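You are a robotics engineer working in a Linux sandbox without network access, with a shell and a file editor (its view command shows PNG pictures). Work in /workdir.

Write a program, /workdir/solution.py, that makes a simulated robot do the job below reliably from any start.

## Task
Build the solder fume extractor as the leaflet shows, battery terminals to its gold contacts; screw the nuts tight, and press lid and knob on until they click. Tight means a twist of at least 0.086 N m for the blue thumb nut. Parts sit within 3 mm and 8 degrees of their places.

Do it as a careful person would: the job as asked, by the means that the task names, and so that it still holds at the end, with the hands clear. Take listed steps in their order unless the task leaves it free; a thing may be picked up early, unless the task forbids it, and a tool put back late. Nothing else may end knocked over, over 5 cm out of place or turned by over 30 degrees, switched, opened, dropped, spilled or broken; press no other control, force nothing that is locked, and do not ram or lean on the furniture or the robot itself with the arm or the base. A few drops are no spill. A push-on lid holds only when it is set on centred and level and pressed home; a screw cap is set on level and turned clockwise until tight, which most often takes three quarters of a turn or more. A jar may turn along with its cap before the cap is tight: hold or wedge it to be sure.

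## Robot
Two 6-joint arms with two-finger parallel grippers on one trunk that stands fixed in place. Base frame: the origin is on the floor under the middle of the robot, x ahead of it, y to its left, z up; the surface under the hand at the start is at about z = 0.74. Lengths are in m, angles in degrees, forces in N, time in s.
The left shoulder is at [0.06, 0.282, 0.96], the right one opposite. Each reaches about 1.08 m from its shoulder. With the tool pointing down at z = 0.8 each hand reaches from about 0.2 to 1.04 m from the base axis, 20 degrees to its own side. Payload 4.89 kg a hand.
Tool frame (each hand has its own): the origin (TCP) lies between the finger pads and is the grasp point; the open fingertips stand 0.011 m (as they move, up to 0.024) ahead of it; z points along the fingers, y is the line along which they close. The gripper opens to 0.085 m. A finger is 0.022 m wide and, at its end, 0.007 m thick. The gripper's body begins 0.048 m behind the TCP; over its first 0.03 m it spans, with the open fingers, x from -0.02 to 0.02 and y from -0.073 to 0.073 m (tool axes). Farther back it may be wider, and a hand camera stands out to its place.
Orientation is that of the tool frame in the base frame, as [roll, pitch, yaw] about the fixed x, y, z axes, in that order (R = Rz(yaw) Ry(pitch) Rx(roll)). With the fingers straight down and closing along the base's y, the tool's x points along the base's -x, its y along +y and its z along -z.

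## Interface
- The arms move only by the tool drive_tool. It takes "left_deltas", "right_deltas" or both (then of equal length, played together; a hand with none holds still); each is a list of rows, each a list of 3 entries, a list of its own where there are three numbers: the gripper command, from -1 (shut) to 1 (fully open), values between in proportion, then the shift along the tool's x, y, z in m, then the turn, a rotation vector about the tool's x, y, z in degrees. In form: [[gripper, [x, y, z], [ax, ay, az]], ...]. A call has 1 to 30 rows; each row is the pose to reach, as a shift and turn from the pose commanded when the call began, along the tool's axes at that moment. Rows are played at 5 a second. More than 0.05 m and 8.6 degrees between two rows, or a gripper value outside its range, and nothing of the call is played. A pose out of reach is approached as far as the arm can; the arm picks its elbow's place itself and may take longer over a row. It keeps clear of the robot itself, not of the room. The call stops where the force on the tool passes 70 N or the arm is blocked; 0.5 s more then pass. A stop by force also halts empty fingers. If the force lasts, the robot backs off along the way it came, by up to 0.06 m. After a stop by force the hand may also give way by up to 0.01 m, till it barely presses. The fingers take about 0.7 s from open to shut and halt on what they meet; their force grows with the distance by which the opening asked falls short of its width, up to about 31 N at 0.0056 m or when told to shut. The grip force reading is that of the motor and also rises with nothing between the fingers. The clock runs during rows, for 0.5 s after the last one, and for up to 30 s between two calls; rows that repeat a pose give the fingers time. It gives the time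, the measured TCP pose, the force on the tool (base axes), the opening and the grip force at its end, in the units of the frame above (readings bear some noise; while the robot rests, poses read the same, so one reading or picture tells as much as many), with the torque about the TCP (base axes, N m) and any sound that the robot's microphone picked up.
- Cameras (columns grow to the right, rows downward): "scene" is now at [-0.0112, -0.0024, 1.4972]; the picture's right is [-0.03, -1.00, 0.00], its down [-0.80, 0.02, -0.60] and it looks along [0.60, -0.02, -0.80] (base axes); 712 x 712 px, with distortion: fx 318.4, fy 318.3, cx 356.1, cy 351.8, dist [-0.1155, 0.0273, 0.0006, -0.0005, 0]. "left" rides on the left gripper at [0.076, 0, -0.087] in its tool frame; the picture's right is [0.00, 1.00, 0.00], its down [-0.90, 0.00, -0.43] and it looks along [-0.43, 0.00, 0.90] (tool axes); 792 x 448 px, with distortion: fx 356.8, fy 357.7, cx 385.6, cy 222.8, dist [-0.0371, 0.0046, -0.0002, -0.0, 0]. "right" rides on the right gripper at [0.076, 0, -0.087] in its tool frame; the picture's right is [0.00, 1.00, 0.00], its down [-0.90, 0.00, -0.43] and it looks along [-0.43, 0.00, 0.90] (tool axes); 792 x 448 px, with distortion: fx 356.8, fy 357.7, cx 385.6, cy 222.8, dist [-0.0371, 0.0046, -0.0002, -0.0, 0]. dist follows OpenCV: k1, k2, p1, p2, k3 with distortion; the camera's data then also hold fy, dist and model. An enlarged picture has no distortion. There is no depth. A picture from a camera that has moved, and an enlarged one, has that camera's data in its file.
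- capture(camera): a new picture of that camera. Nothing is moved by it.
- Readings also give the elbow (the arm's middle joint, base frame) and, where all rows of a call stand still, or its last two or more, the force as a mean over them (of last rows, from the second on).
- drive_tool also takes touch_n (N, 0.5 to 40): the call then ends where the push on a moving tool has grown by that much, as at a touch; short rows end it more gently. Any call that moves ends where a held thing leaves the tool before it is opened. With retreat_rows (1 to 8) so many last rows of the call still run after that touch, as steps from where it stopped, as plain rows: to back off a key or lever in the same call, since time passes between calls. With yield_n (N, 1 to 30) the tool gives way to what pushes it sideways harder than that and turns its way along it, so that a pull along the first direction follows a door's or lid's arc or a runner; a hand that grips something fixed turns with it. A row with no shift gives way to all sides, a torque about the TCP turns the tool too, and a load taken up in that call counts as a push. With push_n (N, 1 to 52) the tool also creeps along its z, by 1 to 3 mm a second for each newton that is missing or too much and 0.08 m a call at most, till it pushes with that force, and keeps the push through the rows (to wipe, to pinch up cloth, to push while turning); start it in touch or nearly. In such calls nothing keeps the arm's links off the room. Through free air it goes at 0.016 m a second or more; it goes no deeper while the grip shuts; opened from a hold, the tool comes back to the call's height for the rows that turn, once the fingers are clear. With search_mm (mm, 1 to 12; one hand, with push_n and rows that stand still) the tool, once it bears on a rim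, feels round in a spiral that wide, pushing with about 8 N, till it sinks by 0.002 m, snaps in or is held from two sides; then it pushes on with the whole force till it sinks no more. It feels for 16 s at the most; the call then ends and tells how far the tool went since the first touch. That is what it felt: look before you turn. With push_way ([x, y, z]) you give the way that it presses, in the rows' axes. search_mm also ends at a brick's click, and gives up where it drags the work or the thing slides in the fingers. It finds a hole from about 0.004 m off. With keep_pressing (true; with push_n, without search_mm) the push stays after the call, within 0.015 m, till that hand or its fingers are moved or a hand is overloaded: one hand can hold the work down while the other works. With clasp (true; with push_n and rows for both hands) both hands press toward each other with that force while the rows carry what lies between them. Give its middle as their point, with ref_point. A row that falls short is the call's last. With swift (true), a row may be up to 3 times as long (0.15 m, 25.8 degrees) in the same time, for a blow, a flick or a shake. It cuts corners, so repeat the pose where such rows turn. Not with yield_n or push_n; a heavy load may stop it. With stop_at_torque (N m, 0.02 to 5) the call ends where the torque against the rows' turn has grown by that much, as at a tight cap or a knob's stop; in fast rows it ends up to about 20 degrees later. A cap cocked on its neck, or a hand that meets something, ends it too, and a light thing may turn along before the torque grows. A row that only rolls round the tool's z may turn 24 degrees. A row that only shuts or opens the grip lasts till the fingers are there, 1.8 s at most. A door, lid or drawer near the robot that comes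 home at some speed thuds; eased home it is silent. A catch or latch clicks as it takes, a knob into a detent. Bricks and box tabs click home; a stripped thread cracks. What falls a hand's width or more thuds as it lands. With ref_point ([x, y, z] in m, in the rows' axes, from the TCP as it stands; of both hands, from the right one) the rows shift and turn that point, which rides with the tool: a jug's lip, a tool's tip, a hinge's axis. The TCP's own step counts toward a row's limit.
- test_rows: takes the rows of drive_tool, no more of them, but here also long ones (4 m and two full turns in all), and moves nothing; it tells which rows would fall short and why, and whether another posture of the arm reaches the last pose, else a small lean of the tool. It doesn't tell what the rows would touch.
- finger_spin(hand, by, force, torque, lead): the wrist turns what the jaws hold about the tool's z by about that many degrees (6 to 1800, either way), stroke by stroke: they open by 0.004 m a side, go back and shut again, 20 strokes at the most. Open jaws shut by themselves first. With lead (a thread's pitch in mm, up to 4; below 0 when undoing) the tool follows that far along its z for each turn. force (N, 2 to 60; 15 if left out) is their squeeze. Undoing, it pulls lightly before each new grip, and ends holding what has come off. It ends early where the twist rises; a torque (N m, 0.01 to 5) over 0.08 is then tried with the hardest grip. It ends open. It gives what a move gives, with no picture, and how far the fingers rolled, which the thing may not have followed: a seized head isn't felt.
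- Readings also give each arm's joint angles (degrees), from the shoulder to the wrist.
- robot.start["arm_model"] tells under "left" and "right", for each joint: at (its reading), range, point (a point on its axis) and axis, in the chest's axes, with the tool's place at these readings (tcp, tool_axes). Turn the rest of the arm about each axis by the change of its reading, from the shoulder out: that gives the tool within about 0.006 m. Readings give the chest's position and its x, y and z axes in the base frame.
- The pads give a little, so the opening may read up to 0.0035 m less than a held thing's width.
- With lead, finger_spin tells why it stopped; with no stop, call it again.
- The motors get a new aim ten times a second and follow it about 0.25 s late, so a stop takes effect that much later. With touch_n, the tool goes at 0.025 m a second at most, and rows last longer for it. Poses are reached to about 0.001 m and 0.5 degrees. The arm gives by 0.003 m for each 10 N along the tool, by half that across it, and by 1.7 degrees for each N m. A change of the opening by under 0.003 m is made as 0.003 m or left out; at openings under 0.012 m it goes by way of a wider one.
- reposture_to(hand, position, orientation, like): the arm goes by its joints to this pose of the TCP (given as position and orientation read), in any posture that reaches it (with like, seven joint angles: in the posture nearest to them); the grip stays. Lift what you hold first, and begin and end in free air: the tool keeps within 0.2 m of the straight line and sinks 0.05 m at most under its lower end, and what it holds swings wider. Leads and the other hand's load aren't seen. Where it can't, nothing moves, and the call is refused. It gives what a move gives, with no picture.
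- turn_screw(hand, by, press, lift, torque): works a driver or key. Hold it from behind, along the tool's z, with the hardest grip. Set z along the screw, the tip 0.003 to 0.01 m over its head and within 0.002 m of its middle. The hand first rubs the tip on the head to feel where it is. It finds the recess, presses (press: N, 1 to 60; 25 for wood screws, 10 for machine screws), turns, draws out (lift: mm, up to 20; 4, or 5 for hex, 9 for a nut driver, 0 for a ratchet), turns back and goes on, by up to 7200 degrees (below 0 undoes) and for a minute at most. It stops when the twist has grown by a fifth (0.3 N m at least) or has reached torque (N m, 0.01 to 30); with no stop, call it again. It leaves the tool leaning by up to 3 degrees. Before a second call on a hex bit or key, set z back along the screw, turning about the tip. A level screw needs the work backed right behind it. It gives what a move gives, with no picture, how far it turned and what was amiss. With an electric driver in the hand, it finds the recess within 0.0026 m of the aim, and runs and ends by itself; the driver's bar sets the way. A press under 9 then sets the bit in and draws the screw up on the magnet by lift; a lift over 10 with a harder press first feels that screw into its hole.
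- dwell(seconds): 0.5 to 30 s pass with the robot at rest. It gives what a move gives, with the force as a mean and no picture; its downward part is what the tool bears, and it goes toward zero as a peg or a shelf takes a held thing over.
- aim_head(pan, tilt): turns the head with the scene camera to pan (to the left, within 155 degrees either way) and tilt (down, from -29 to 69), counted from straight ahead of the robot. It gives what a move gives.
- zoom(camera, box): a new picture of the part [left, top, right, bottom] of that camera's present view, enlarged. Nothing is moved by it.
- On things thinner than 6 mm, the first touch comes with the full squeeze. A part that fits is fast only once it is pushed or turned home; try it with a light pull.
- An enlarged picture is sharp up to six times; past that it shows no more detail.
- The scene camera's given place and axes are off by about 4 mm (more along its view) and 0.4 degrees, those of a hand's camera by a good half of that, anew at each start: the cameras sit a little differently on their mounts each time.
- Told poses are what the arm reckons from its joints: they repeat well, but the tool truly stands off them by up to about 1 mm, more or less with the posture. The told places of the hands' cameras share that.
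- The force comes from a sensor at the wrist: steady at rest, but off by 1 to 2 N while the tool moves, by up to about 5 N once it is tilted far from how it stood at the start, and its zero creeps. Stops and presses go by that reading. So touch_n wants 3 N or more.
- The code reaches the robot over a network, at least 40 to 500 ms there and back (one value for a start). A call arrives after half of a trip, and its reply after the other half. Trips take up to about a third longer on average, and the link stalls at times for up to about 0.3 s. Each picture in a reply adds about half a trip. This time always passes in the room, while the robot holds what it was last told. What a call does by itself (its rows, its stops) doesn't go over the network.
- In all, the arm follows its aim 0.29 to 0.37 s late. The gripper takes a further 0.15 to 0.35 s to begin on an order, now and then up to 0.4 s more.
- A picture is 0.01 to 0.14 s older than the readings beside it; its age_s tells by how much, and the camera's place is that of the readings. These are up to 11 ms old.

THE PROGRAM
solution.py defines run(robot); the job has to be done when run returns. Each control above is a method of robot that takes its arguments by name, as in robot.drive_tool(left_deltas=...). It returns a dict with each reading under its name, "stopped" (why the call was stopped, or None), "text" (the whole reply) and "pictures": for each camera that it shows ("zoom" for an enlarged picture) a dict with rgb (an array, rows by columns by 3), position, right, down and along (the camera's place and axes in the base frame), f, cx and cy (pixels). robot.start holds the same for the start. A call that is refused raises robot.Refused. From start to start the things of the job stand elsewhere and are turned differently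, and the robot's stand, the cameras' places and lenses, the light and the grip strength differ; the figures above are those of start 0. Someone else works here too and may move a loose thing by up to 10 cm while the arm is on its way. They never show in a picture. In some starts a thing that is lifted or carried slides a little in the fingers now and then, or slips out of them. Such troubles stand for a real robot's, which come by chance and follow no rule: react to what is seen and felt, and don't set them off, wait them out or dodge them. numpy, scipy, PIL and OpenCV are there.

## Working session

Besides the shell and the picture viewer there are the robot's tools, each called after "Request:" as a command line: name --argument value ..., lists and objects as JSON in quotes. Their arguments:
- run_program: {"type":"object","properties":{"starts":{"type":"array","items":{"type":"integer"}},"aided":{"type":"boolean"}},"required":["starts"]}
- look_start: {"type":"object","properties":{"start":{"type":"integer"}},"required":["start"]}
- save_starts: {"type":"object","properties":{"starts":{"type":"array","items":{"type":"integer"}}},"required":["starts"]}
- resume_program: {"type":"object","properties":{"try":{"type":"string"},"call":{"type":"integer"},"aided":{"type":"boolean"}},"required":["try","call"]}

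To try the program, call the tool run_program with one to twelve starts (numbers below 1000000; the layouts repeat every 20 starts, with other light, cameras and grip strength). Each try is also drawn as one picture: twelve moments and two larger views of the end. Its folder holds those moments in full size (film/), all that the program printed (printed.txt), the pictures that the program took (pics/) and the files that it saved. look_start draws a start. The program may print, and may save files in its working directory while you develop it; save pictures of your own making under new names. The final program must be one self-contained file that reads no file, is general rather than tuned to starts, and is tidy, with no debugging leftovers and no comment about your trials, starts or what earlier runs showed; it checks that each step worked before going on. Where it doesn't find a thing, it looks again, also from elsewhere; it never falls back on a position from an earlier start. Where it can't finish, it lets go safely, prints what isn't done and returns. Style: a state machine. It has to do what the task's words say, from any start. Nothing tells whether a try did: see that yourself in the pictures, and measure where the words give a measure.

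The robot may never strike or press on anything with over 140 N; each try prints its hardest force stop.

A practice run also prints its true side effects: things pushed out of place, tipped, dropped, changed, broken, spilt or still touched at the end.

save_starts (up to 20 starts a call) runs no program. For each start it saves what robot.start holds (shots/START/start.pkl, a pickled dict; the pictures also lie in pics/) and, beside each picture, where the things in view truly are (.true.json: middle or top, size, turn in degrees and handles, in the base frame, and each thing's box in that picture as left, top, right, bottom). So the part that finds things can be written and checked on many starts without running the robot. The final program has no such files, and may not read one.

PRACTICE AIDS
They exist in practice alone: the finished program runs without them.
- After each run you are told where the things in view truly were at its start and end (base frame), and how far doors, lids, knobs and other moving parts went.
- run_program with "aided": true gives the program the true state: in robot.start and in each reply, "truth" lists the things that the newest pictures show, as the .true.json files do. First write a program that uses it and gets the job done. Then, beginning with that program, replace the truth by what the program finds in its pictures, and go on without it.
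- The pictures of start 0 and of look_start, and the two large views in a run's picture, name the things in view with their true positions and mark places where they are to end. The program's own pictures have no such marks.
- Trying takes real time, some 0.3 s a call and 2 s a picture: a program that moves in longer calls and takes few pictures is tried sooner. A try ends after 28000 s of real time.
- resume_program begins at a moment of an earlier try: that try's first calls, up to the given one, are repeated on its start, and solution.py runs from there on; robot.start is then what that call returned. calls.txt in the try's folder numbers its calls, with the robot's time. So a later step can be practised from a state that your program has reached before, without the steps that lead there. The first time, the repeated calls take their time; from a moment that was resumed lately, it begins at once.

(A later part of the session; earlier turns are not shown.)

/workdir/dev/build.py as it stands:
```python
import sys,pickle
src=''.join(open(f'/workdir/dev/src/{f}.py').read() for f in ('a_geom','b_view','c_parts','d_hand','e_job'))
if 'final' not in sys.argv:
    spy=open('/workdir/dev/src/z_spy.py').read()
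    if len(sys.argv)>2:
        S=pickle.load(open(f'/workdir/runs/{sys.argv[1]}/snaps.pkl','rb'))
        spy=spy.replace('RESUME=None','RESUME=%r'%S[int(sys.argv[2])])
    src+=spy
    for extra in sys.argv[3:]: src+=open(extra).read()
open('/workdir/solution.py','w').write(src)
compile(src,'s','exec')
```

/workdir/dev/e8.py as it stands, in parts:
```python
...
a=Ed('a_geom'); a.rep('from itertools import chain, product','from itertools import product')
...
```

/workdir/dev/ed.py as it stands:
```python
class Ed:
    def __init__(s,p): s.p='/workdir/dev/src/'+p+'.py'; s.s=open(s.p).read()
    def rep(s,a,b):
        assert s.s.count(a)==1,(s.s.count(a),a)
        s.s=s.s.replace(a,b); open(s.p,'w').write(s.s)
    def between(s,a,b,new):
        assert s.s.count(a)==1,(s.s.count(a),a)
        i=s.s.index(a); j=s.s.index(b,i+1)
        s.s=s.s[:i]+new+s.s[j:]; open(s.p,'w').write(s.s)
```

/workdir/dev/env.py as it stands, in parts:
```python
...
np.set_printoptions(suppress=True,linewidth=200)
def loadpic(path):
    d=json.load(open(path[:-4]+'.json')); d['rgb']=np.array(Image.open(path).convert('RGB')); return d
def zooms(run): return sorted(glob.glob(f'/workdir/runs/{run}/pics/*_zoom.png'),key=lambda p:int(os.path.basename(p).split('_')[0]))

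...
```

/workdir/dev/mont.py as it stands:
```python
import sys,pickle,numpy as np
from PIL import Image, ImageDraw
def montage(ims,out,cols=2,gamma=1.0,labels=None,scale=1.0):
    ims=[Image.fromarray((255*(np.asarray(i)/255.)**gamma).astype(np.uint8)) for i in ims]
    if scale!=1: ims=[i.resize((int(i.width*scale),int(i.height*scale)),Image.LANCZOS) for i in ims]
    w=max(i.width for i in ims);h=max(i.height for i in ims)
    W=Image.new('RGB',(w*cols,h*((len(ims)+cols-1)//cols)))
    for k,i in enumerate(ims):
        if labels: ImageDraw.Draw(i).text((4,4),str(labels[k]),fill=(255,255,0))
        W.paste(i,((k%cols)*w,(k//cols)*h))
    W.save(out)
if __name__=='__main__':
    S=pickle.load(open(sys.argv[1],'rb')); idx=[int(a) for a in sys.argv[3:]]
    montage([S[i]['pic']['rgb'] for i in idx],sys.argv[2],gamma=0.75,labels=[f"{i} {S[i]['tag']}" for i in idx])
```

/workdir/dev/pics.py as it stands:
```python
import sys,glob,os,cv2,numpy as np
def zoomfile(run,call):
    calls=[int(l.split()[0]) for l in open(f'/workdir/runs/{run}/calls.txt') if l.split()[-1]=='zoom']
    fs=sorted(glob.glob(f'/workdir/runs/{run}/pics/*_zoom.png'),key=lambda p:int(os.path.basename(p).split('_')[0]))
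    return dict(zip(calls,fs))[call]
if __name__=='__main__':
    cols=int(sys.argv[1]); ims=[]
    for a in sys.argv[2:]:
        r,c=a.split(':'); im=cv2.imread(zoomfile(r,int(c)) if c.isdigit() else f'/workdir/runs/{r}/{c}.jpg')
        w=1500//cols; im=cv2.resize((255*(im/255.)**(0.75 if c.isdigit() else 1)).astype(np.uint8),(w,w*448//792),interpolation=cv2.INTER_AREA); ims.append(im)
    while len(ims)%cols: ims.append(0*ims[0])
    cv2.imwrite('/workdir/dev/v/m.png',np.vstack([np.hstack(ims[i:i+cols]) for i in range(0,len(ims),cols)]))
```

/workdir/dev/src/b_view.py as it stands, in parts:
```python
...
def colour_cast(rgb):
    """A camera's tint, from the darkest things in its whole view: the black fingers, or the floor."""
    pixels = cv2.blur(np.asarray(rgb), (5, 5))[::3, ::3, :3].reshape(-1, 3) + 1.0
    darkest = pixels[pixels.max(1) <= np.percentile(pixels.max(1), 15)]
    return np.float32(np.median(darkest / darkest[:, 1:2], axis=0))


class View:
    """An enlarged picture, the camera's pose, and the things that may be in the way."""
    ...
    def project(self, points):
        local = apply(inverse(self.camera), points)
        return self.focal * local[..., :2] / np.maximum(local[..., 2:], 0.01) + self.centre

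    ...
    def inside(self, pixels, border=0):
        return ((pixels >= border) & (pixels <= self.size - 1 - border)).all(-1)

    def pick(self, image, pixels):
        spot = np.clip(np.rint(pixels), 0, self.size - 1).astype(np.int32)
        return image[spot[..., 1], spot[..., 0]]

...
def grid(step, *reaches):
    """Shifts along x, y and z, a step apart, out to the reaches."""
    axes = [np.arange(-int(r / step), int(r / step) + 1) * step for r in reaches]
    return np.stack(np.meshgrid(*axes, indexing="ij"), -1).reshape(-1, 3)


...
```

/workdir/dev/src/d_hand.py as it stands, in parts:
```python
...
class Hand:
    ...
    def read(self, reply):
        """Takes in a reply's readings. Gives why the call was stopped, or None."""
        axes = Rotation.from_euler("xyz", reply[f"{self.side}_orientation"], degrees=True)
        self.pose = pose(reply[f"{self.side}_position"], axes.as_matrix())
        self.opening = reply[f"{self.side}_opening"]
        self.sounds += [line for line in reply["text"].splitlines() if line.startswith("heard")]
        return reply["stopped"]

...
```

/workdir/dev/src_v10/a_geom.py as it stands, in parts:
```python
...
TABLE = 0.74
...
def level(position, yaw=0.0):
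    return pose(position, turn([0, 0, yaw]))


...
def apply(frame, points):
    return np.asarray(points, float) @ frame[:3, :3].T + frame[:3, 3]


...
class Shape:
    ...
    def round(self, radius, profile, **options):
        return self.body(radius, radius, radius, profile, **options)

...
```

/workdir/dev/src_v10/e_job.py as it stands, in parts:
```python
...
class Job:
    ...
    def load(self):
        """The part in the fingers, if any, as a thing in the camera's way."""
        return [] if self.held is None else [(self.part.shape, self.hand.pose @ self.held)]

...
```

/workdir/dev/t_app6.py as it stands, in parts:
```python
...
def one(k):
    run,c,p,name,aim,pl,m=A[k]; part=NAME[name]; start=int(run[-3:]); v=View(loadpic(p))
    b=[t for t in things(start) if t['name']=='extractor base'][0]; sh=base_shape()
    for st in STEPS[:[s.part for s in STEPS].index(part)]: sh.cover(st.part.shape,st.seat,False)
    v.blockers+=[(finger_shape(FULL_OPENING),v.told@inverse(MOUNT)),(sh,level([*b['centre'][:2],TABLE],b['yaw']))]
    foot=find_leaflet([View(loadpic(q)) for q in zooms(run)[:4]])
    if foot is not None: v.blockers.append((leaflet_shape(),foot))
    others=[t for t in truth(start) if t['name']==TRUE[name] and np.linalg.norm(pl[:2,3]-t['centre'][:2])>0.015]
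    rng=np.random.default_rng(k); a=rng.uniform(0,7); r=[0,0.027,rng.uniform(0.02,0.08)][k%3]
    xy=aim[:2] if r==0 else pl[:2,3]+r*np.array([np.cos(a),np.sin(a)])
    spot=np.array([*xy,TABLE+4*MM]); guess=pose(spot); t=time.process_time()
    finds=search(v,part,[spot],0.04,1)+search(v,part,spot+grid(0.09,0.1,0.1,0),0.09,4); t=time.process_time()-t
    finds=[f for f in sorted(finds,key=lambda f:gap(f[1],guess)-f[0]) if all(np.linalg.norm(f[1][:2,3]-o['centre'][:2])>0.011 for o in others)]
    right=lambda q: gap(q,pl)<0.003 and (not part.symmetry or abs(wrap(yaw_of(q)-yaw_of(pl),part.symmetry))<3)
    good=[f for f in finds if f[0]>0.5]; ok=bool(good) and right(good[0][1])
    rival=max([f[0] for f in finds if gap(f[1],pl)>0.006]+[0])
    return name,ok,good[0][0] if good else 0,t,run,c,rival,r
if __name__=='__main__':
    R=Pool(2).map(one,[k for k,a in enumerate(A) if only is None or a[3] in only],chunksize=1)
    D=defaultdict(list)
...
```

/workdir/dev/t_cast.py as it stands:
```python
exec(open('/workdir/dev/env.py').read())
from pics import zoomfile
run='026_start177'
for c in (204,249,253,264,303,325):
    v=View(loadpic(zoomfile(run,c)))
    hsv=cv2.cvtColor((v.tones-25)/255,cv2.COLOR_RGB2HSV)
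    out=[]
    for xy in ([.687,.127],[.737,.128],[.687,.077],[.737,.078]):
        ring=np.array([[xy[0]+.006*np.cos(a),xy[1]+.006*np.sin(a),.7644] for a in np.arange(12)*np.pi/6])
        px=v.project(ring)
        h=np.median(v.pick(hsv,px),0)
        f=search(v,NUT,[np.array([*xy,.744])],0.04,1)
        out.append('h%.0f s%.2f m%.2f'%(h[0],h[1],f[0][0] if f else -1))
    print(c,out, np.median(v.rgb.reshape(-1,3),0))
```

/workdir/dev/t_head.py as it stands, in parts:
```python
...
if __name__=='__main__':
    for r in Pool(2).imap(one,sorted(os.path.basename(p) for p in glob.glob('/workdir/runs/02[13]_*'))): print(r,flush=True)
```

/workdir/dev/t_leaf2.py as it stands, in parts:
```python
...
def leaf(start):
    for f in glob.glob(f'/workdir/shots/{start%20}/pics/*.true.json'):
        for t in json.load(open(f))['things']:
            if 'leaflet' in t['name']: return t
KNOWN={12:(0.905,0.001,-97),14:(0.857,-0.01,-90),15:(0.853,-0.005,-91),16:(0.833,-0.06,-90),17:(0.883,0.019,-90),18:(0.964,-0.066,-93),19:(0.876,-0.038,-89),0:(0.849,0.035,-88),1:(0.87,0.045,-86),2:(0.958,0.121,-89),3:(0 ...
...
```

```bash
cd /workdir/dev; python3 - <<'E'
s=open('env.py').read()
s=s.replace('''def loadpic(path):
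    d=json.load(open(path[:-4]+'.json')); d['rgb']=np.array(Image.open(path).convert('RGB')); return d
''','''def loadpic(path,cam=None):
    d=json.load(open(path[:-4]+'.json')); d['rgb']=np.array(Image.open(path).convert('RGB'))
    if path.endswith('zoom.png') and 'colour_cast' in globals():
        cam=cam or ('scene' if d['position'][2]>1.4 else 'left' if d['position'][1]>-0.08 else 'right')
        fs=sorted(glob.glob(os.path.dirname(path)+f'/*_{cam}.png')); lens=np.array(Image.open(fs[min(1,len(fs)-1)]).convert('RGB'))
        if os.environ.get('TINT'):
            r,b=map(float,os.environ['TINT'].split(',')); g=np.array([r,1,b])/colour_cast(lens); g/=g@[.3,.6,.1]
            def tint(a): return np.where(a.min(2,keepdims=True)>250,a,np.clip(a*g,0,255)).astype(np.uint8)
            lens=tint(lens); d['rgb']=tint(d['rgb'])
        if not os.environ.get('RAW'): d['cast']=colour_cast(lens)
    return d
''')
open('env.py','w').write(s)
s=open('t_app6.py').read()
s=s.replace("v=View(loadpic(p))\n","v=View(loadpic(p,'left' if name in ('fan duct','fan','finger guard','thumb nut') else 'right'))\n")
s=s.replace("if only is None or a[3] in only]","if (only is None or a[3] in only) and k%int(os.environ.get('EVERY',1))==0]")
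open('t_app6.py','w').write(s)
E
export OMP_NUM_THREADS=1; python3 t_cast.py; python3 -c "
import pickle;A=pickle.load(open('v/apps.pkl','rb'));print(len(A))"; time python3 t_app6.py
```

```text
204 ['h219 s0.48 m0.85', 'h18 s0.33 m-1.00', 'h218 s0.41 m0.86', 'h217 s0.46 m0.79'] [157. 135. 124.]
249 ['h221 s0.36 m0.84', 'h19 s0.34 m-1.00', 'h219 s0.43 m0.91', 'h19 s0.34 m-1.00'] [144. 125. 115.]
253 ['h222 s0.40 m0.80', 'h19 s0.34 m-1.00', 'h220 s0.37 m0.84', 'h19 s0.34 m-1.00'] [149. 128. 117.]
264 ['h219 s0.51 m0.83', 'h18 s0.32 m-1.00', 'h219 s0.47 m0.90', 'h18 s0.32 m-1.00'] [160. 137. 126.]
303 ['h18 s0.33 m-1.00', 'h18 s0.32 m-1.00', 'h219 s0.43 m0.84', 'h18 s0.32 m-1.00'] [170. 145. 132.]
325 ['h18 s0.32 m-1.00', 'h18 s0.32 m-1.00', 'h222 s0.44 m0.92', 'h18 s0.33 m-1.00'] [143. 131. 127.]
290
carbon filter  24/24 ok, min merit 0.70, best rival 0.54, least lead 0.18 t 0.6 []
dust filter    24/24 ok, min merit 0.93, best rival 0.48, least lead 0.52 t 0.5 []
fan duct       24/24 ok, min merit 0.98, best rival 0.42, least lead 0.57 t 1.4 []
fan            24/24 ok, min merit 0.94, best rival 0.22, least lead 0.76 t 1.8 []
finger guard   24/24 ok, min merit 0.98, best rival 0.50, least lead 0.50 t 1.7 []
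thumb nut      96/96 ok, min merit 0.72, best rival 0.40, least lead 0.38 t 0.3 []
battery        24/24 ok, min merit 0.73, best rival 0.72, least lead 0.26 t 0.8 []
battery lid    26/26 ok, min merit 0.95, best rival 0.68, least lead 0.32 t 1.0 []
speed knob     24/24 ok, min merit 0.76, best rival 0.55, least lead 0.28 t 0.7 []
real	2m53.537s
user	5m32.673s
sys	0m8.507s
```

```bash
cd /workdir/dev; export OMP_NUM_THREADS=1; for t in 1.34,0.86 0.77,1.15; do echo "== $t raw"; EVERY=7 RAW=1 TINT=$t python3 t_app6.py 2>&1 | cut -c1-150 | tail -9; echo "== $t corrected"; EVERY=7 TINT=$t python3 t_app6.py | cut -c1-150; done; echo; python3 t_leaf2.py; RAW=1 python3 t_leaf2.py
```

```text
== 1.34,0.86 raw
carbon filter  4/4 ok, min merit 0.71, best rival 0.43, least lead 0.33 t 0.5 []
Traceback (most recent call last):
  File "/workdir/dev/t_app6.py", line 26, in <module>
    print('%-14s %d/%d ok, min merit %.2f, best rival %.2f, least lead %.2f t %.1f'%(k,len(v)-len(bad),len(v),min(r[2] for r in v if r[1]),max(r[6] fo
                                                                                                              ~~~^^^^^^^^^^^^^^^^^^^^^^^^^
ValueError: min() iterable argument is empty
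== 1.34,0.86 corrected
carbon filter  4/4 ok, min merit 0.71, best rival 0.43, least lead 0.33 t 0.6 []
thumb nut      13/13 ok, min merit 0.74, best rival 0.41, least lead 0.38 t 0.3 []
fan duct       4/4 ok, min merit 0.99, best rival 0.40, least lead 0.59 t 1.5 []
battery        4/4 ok, min merit 0.80, best rival 0.61, least lead 0.36 t 0.8 []
finger guard   3/3 ok, min merit 0.99, best rival 0.41, least lead 0.57 t 1.8 []
speed knob     3/3 ok, min merit 0.85, best rival 0.41, least lead 0.46 t 0.7 []
dust filter    3/3 ok, min merit 0.99, best rival 0.33, least lead 0.66 t 0.4 []
fan            4/4 ok, min merit 0.95, best rival 0.22, least lead 0.76 t 1.8 []
battery lid    4/4 ok, min merit 0.95, best rival 0.65, least lead 0.34 t 1.1 []
== 0.77,1.15 raw
carbon filter  4/4 ok, min merit 0.71, best rival 0.43, least lead 0.32 t 0.6 []
thumb nut      13/13 ok, min merit 0.73, best rival 0.36, least lead 0.41 t 0.3 []
fan duct       4/4 ok, min merit 0.99, best rival 0.41, least lead 0.59 t 1.3 []
battery        4/4 ok, min merit 0.80, best rival 0.40, least lead 0.57 t 0.7 []
finger guard   3/3 ok, min merit 0.99, best rival 0.41, least lead 0.57 t 1.7 []
speed knob     3/3 ok, min merit 0.85, best rival 0.53, least lead 0.38 t 0.6 []
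dust filter    3/3 ok, min merit 0.99, best rival 0.35, least lead 0.64 t 0.4 []
fan            3/4 ok, min merit 0.96, best rival 0.22, least lead 0.76 t 1.8 [('112', 100, 0, 0)]
battery lid    4/4 ok, min merit 0.95, best rival 0.64, least lead 0.34 t 1.1 []
== 0.77,1.15 corrected
carbon filter  4/4 ok, min merit 0.71, best rival 0.43, least lead 0.32 t 0.6 []
thumb nut      13/13 ok, min merit 0.73, best rival 0.38, least lead 0.39 t 0.3 []
fan duct       4/4 ok, min merit 0.99, best rival 0.36, least lead 0.63 t 1.6 []
battery        4/4 ok, min merit 0.80, best rival 0.63, least lead 0.34 t 0.8 []
finger guard   3/3 ok, min merit 0.99, best rival 0.40, least lead 0.58 t 1.8 []
speed knob     3/3 ok, min merit 0.85, best rival 0.41, least lead 0.46 t 0.7 []
dust filter    3/3 ok, min merit 0.99, best rival 0.33, least lead 0.66 t 0.4 []
fan            4/4 ok, min merit 0.95, best rival 0.22, least lead 0.76 t 2.0 []
battery lid    4/4 ok, min merit 0.95, best rival 0.65, least lead 0.30 t 1.2 []

96 median [-85.5  -2.    0. ]
[(33, -101, -4, 0.0), (41, -64, 3, 0.3), (50, 'no truth', [0.8, 0.0], 1), (70, 'no truth', [0.8, 0.04], 1), (90, 'no truth', [0.79, 0.04], 1), (110, 'no truth', [0.81, 0.04], 1), (133, -69, -5, 0.0), (117, -88, -34, -0.0), (119, -106, 6, -1.0), (153, -104, -4, 0.0), (162, -69, 6, 0.0), (166, -101, 3, -0.2), (170, 'no truth', [0.81, 0.05], 1), (177, 'none')]
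96 median [-86.  -2.   0.]
[(41, -64, 2, 0.3), (50, 'no truth', [0.8, 0.03], 1), (70, 'no truth', [0.8, 0.04], 0), (89, -90, -42, -1.1), (90, 'no truth', [0.8, 0.01], 1), (110, 'no truth', [0.81, 0.04], 1), (119, -107, 6, -0.7), (153, -104, -3, 0.0), (157, -93, -28, -0.0), (162, -69, 6, 0.7), (166, -104, 4, -0.2), (170, 'no truth', [0.81, 0.05], 1), (177, 'none')]
```

```bash
cd /workdir/dev; export OMP_NUM_THREADS=1; sed -i "s#glob.glob('/workdir/runs/02\[13\]_\*')#glob.glob('/workdir/runs/'+(sys.argv[2] if len(sys.argv)>2 else '02[13]_*'))#" t_head.py; python3 t_head.py src '02[1356]_*'
```

```text
100 n 12 base 4 mm -0.4 deg z 742 max off 6 t 16 []
101 n 12 base 8 mm -0.7 deg z 743 max off 12 t 17 []
102 n 12 base 6 mm -0.2 deg z 740 max off 8 t 15 []
103 n 12 base 0 mm -0.4 deg z 740 max off 4 t 15 []
104 n 12 base 4 mm 0.0 deg z 738 max off 7 t 18 []
105 n 12 base 8 mm -0.2 deg z 742 max off 13 t 17 []
106 n 12 base 2 mm -0.1 deg z 737 max off 8 t 18 []
107 n 12 base 4 mm 0.3 deg z 741 max off 9 t 15 []
108 n 12 base 7 mm 0.3 deg z 743 max off 8 t 17 []
109 n 12 base 2 mm -0.1 deg z 739 max off 4 t 17 []
110 n 12 base 8 mm -0.2 deg z 742 max off 13 t 17 []
111 n 12 base 16 mm -0.5 deg z 744 max off 18 t 18 []
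112 n 12 base 1 mm -0.1 deg z 741 max off 5 t 17 []
113 n 12 base 2 mm -0.0 deg z 737 max off 5 t 19 []
114 n 12 base 3 mm -0.2 deg z 741 max off 5 t 16 []
115 n 12 base 4 mm 0.4 deg z 741 max off 9 t 16 []
116 n 12 base 7 mm 0.2 deg z 741 max off 7 t 16 []
117 n 12 base 1 mm 0.3 deg z 741 max off 5 t 17 []
118 n 12 base 4 mm -0.0 deg z 740 max off 5 t 17 []
119 n 12 base 11 mm -0.1 deg z 731 max off 19 t 19 []
120 n 12 base 3 mm 0.3 deg z 739 max off 9 t 17 []
121 n 12 base 7 mm -0.1 deg z 742 max off 10 t 17 []
122 n 12 base 4 mm -0.6 deg z 739 max off 8 t 16 []
123 n 12 base 8 mm -0.3 deg z 742 max off 8 t 17 []
152 n 12 base 6 mm -0.1 deg z 736 max off 9 t 17 []
153 n 12 base 8 mm 0.2 deg z 736 max off 13 t 17 []
154 n 12 base 2 mm -0.2 deg z 743 max off 4 t 16 []
155 n 12 base 3 mm 0.2 deg z 740 max off 4 t 18 []
156 n 12 base 2 mm 0.3 deg z 742 max off 6 t 16 []
157 n 12 base 6 mm 0.6 deg z 741 max off 8 t 17 []
158 n 12 base 8 mm 0.1 deg z 740 max off 9 t 16 []
159 n 12 base 5 mm 0.0 deg z 740 max off 9 t 17 []
160 n 12 base 5 mm 0.1 deg z 739 max off 7 t 16 []
161 n 12 base 6 mm -0.5 deg z 741 max off 8 t 18 []
162 n 12 base 14 mm 0.4 deg z 742 max off 21 t 19 ['carbon filter off 21 yaw 0']
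163 n 12 base 4 mm -0.4 deg z 742 max off 7 t 20 []
164 n 12 base 1 mm 0.1 deg z 741 max off 7 t 20 []
165 n 12 base 4 mm -0.0 deg z 743 max off 7 t 19 []
166 n 12 base 9 mm 0.8 deg z 736 max off 14 t 20 []
167 n 12 base 4 mm 0.5 deg z 736 max off 8 t 16 []
168 n 12 base 4 mm 0.4 deg z 742 max off 8 t 21 []
169 n 12 base 17 mm 0.6 deg z 740 max off 20 t 19 []
170 n 12 base 10 mm -0.1 deg z 740 max off 14 t 20 []
171 n 12 base 7 mm -0.5 deg z 741 max off 9 t 20 []
172 n 12 base 8 mm 0.0 deg z 739 max off 9 t 19 []
173 n 12 base 2 mm -0.0 deg z 738 max off 6 t 21 []
174 n 12 base 5 mm 0.1 deg z 741 max off 6 t 19 []
177 n 12 base 10 mm 0.5 deg z 742 max off 302 t 18 ['battery lid off 302 yaw 90']
```

```bash
cd /workdir/dev; export OMP_NUM_THREADS=1; cat > t_expo.py <<'E'
exec(open('/workdir/dev/t_leaf2.py').read().split("seen=set()")[0])
seen=set(); rows=[]
for run in sorted(os.path.basename(p) for p in glob.glob('/workdir/runs/0[12]*')):
    start=int(run.split('start')[1]); Z=zooms(run)
    if len(Z)<4 or start in seen: continue
    V=[View(loadpic(p)) for p in Z[:4]]
    if any(v.told[2,3]<1.4 for v in V): continue
    seen.add(start); t=leaf(start); t=(*t['centre'][:2],t['yaw']) if t else KNOWN.get(start%20)
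    if t is None: continue
    T=json.load(open(f'/workdir/shots/{start%20}/pics/000_scene.true.json'))['things']
    tray=np.vstack([np.array([*q['centre'][:2],.744])+grid(.008,.085,.085,0) for q in T if 'tray' in q['name']])
    lf=apply(level([t[0],t[1],TABLE],t[2]+90),grid(.004,.03,.14,0)+[-.04,0,0])
    out=[]
    for v in V[1:3]:
        def s(p): px=v.project(p); return v.pick(v.tones-25,px[v.inside(px)])
        a,b=s(tray),s(lf); med=np.median((v.tones-25).max(2))
        out.append([med,np.percentile(a.min(1),85) if len(a) else np.nan,np.percentile(b.min(1),70) if len(b) else np.nan,np.percentile(b.max(1),70)/med if len(b) else np.nan])
    rows.append((start,*np.nanmean(out,0)))
rows.sort(key=lambda r:r[4])
for r in rows[:14]+rows[-3:]: print('%4d median %.0f tray min-ch %.0f leaflet min-ch %.0f leaflet/median %.2f'%r)
print('brightest trays',sorted([(round(r[2]),r[0]) for r in rows])[-6:])
E
python3 t_expo.py; python3 pics.py 2 026_start177:6 026_start177:7 2>/dev/null || grep -m4 zoom ../runs/026_start177/calls.txt
```

```text
 177 median 230 tray min-ch 205 leaflet min-ch 252 leaflet/median 1.10
 157 median 193 tray min-ch 166 leaflet min-ch 222 leaflet/median 1.22
  67 median 184 tray min-ch 150 leaflet min-ch 221 leaflet/median 1.22
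  89 median 190 tray min-ch 161 leaflet min-ch 215 leaflet/median 1.22
 103 median 179 tray min-ch 148 leaflet min-ch 214 leaflet/median 1.23
  33 median 154 tray min-ch 119 leaflet min-ch 180 leaflet/median 1.23
  73 median 169 tray min-ch 147 leaflet min-ch 191 leaflet/median 1.23
  64 median 185 tray min-ch 154 leaflet min-ch 220 leaflet/median 1.23
 122 median 169 tray min-ch 158 leaflet min-ch 189 leaflet/median 1.25
 138 median 154 tray min-ch 132 leaflet min-ch 184 leaflet/median 1.26
 152 median 173 tray min-ch 146 leaflet min-ch 215 leaflet/median 1.26
  49 median 160 tray min-ch 138 leaflet min-ch 196 leaflet/median 1.27
  65 median 192 tray min-ch 171 leaflet min-ch 230 leaflet/median 1.28
 106 median 191 tray min-ch 166 leaflet min-ch 236 leaflet/median 1.28
 166 median 152 tray min-ch 136 leaflet min-ch 194 leaflet/median 1.51
  66 median 160 tray min-ch 140 leaflet min-ch 197 leaflet/median 1.52
 162 median 152 tray min-ch 140 leaflet min-ch 195 leaflet/median 1.57
brightest trays [(166, 106), (166, 157), (168, 71), (169, 63), (171, 65), (205, 177)]
9 8.3 s zoom
10 8.4 s zoom
11 8.6 s zoom
12 8.7 s zoom
```

```bash
cd /workdir/dev; export OMP_NUM_THREADS=1; cat > t_expo2.py <<'E'
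exec(open('/workdir/dev/t_leaf2.py').read().split("seen=set()")[0])
seen=set(); rows=[]
for run in sorted(os.path.basename(p) for p in glob.glob('/workdir/runs/0[12]*')):
    start=int(run.split('start')[1]); Z=zooms(run)
    if len(Z)<4 or start in seen: continue
    V=[View(loadpic(p)) for p in Z[:4]]
    if any(v.told[2,3]<1.4 for v in V): continue
    seen.add(start); t=leaf(start); t=(*t['centre'][:2],t['yaw']) if t else KNOWN.get(start%20)
    if t is None: continue
    T=json.load(open(f'/workdir/shots/{start%20}/pics/000_scene.true.json'))['things']
    tray=np.vstack([np.array([*q['centre'][:2],.744])+grid(.008,.085,.085,0) for q in T if 'tray' in q['name']])
    lf=apply(level([t[0],t[1],TABLE],t[2]+90),grid(.004,.03,.14,0)+[-.04,0,0])
    out=[]
    for v in V:
        rgb=(v.tones-25)/255; rgb=np.where(rgb.min(2,keepdims=True)>.92,rgb,rgb/v.cast); val=rgb.max(2); med=np.median(val)
        def s(p): px=v.project(p); return v.pick(val,px[v.inside(px)])/med
        a,b=s(tray),s(lf)
        out.append([np.percentile(a,80) if len(a)>100 else np.nan,np.percentile(b,70) if len(b)>100 else np.nan])
    rows.append((start,np.nanmax(out,0)[0],np.nanmin(out,0)[1]))
print('trays',[(r[0],round(float(r[1]),2)) for r in sorted(rows,key=lambda r:-r[1])[:12]], np.median([r[1] for r in rows]))
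print('leaflets',[(r[0],round(float(r[2]),2)) for r in sorted(rows,key=lambda r:r[2])[:12]], np.median([r[2] for r in rows]))
E
python3 t_expo2.py; python3 pics.py 2 026_start177:9 026_start177:10 026_start177:11 026_start177:12
```

```text
trays [(158, 1.63), (138, 1.59), (42, 1.56), (118, 1.54), (62, 1.52), (122, 1.48), (167, 1.27), (87, 1.24), (82, 1.22), (47, 1.22), (67, 1.19), (102, 1.19)] 1.053318738937378
leaflets [(111, 0.78), (46, 0.84), (101, 1.04), (135, 1.05), (177, 1.07), (161, 1.1), (121, 1.13), (41, 1.14), (100, 1.15), (81, 1.18), (160, 1.18), (118, 1.19)] 1.24900484085083
```

View /workdir/dev/v/m.png

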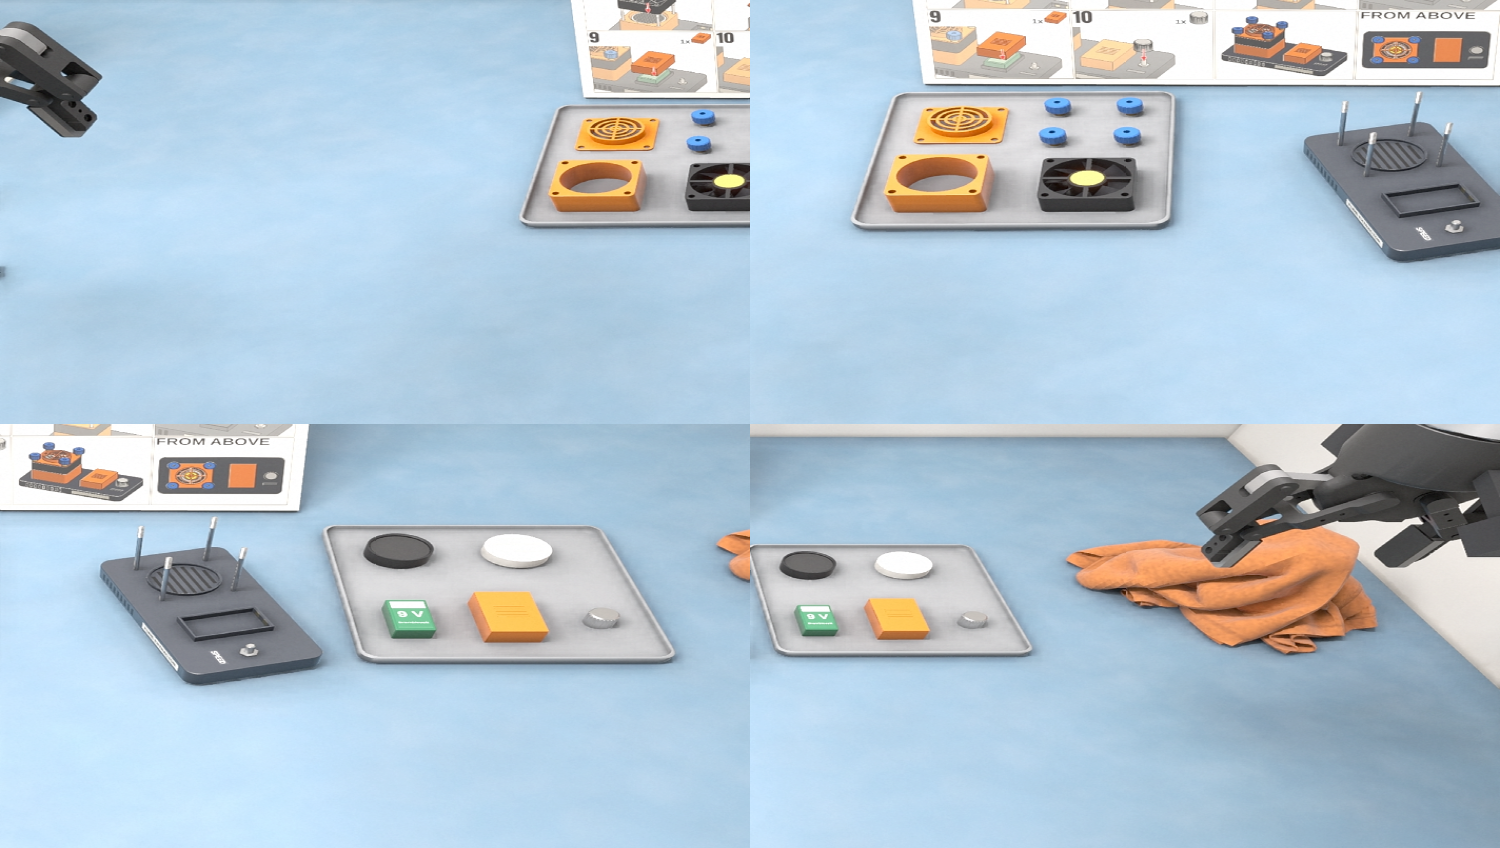

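```bash
cd /workdir/dev; export OMP_NUM_THREADS=1; python3 - <<'E'
from ed import Ed
Ed('b_view').rep('''            rgb = np.where(rgb.min(2, keepdims=True) > 0.92, rgb, rgb / self.cast)  # glare has no tint
''','''            glare = rgb.min(2, keepdims=True) > 0.92    # white, and brighter than the camera can show
            rgb = np.where(glare, 1.25, rgb / self.cast)
''')
E
python3 t_leaf2.py; TINT=1.3,0.87 python3 t_leaf2.py;  TINT=0.85,1.1 python3 t_leaf2.py; python3 t_head.py src '026_start17*'; TINT=1.3,0.87 python3 t_head.py src '026_start16*';  python3 t_cast.py
```

```text
96 median [-85.  -2.   0.]
[(33, -101, -4, 0.0), (41, -64, 3, 0.3), (50, 'no truth', [0.8, 0.0], 1), (70, 'no truth', [0.8, 0.04], 1), (90, 'no truth', [0.79, 0.04], 1), (110, 'no truth', [0.81, 0.04], 1), (133, -69, -5, 0.0), (117, -88, -34, -0.0), (119, -106, 6, -1.0), (153, -104, -4, 0.0), (162, -69, 6, 0.0), (166, -101, 3, -0.2), (170, 'no truth', [0.81, 0.05], 1)]
96 median [-86.  -2.   0.]
[(41, -64, 3, 0.3), (50, 'no truth', [0.8, 0.0], 1), (70, 'no truth', [0.8, 0.04], 1), (90, 'no truth', [0.79, 0.04], 1), (110, 'no truth', [0.81, 0.04], 1), (133, -69, -5, 0.0), (117, -88, -34, -0.0), (119, -106, 6, -1.0), (153, -104, -4, 0.0), (162, -69, 6, 0.0), (170, 'no truth', [0.81, 0.04], 1)]
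96 median [-85.  -2.   0.]
[(33, -101, -4, 0.0), (41, -64, 3, 0.3), (50, 'no truth', [0.8, 0.0], 1), (70, 'no truth', [0.81, 0.04], 0), (90, 'no truth', [0.79, 0.04], 1), (110, 'no truth', [0.81, 0.04], 1), (133, -69, -5, 0.0), (117, -88, -34, -0.0), (119, -106, 6, -1.0), (153, -104, -4, 0.0), (162, -69, 6, 0.0), (166, -101, 3, -0.2), (169, -69, -7, -0.3), (170, 'no truth', [0.81, 0.04], 1)]
170 n 12 base 10 mm -0.1 deg z 740 max off 14 t 18 []
171 n 12 base 7 mm -0.5 deg z 741 max off 9 t 17 []
172 n 12 base 8 mm 0.0 deg z 739 max off 9 t 16 []
173 n 12 base 2 mm -0.0 deg z 738 max off 6 t 17 []
174 n 12 base 5 mm 0.1 deg z 741 max off 6 t 15 []
177 n 12 base 10 mm 0.5 deg z 742 max off 14 t 17 []
164 n 12 base 1 mm 0.1 deg z 741 max off 7 t 17 []
165 n 12 base 4 mm -0.0 deg z 743 max off 7 t 16 []
166 n 12 base 9 mm 0.8 deg z 736 max off 14 t 17 []
167 n 11 base 4 mm 0.5 deg z 736 max off 8 t 13 []
168 n 12 base 4 mm 0.4 deg z 742 max off 8 t 16 []
169 n 12 base 17 mm 0.6 deg z 740 max off 20 t 14 []
204 ['h219 s0.48 m0.85', 'h18 s0.33 m-1.00', 'h218 s0.41 m0.86', 'h217 s0.46 m0.79'] [157. 135. 124.]
249 ['h221 s0.36 m0.84', 'h19 s0.34 m-1.00', 'h219 s0.43 m0.91', 'h19 s0.34 m-1.00'] [144. 125. 115.]
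253 ['h222 s0.40 m0.80', 'h19 s0.34 m-1.00', 'h220 s0.37 m0.84', 'h19 s0.34 m-1.00'] [149. 128. 117.]
264 ['h219 s0.51 m0.83', 'h18 s0.32 m-1.00', 'h219 s0.47 m0.90', 'h18 s0.32 m-1.00'] [160. 137. 126.]
303 ['h18 s0.33 m-1.00', 'h18 s0.32 m-1.00', 'h219 s0.43 m0.84', 'h18 s0.32 m-1.00'] [170. 145. 132.]
325 ['h18 s0.32 m-1.00', 'h18 s0.32 m-1.00', 'h222 s0.44 m0.92', 'h18 s0.33 m-1.00'] [143. 131. 127.]
```

```bash
cd /workdir/dev; export OMP_NUM_THREADS=1; EVERY=3 python3 t_app6.py; python3 build.py final; awk 'length>110' ../solution.py | wc -l; cp ../solution.py final_v11.py; rm -rf src_v11; cp -r src src_v11; diff final_v10.py final_v11.py
```

```text
carbon filter  20/20 ok, min merit 0.70, best rival 0.54, least lead 0.18 t 0.5 []
fan            20/20 ok, min merit 0.95, best rival 0.22, least lead 0.76 t 1.6 []
thumb nut      24/24 ok, min merit 0.72, best rival 0.26, least lead 0.46 t 0.3 []
battery        20/20 ok, min merit 0.73, best rival 0.72, least lead 0.26 t 0.7 []
battery lid    5/5 ok, min merit 1.00, best rival 0.66, least lead 0.34 t 0.8 []
dust filter    4/4 ok, min merit 0.99, best rival 0.33, least lead 0.67 t 0.4 []
finger guard   4/4 ok, min merit 0.99, best rival 0.45, least lead 0.54 t 1.4 []
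0
288a289,295
> def colour_cast(rgb):
>     """A camera's tint, from the darkest things in its whole view: the black fingers, or the floor."""
>     pixels = cv2.blur(np.asarray(rgb), (5, 5))[::3, ::3, :3].reshape(-1, 3) + 1.0
>     darkest = pixels[pixels.max(1) <= np.percentile(pixels.max(1), 15)]
>     return np.float32(np.median(darkest / darkest[:, 1:2], axis=0))
> 
> 
300a308
>         self.cast = picture.get("cast", 1.0)
359c367,370
<             hue, saturation, value = cv2.split(cv2.cvtColor((self.tones - 25) / 255, cv2.COLOR_RGB2HSV))
---
>             rgb = (self.tones - 25) / 255
>             glare = rgb.min(2, keepdims=True) > 0.92    # white, and brighter than the camera can show
>             rgb = np.where(glare, 1.25, rgb / self.cast)
>             hue, saturation, value = cv2.split(cv2.cvtColor(rgb, cv2.COLOR_RGB2HSV))
901c912
<     return robot.zoom(camera=camera, box=box)["pictures"]["zoom"]
---
>     return {**robot.zoom(camera=camera, box=box)["pictures"]["zoom"], "cast": colour_cast(lens["rgb"])}
```

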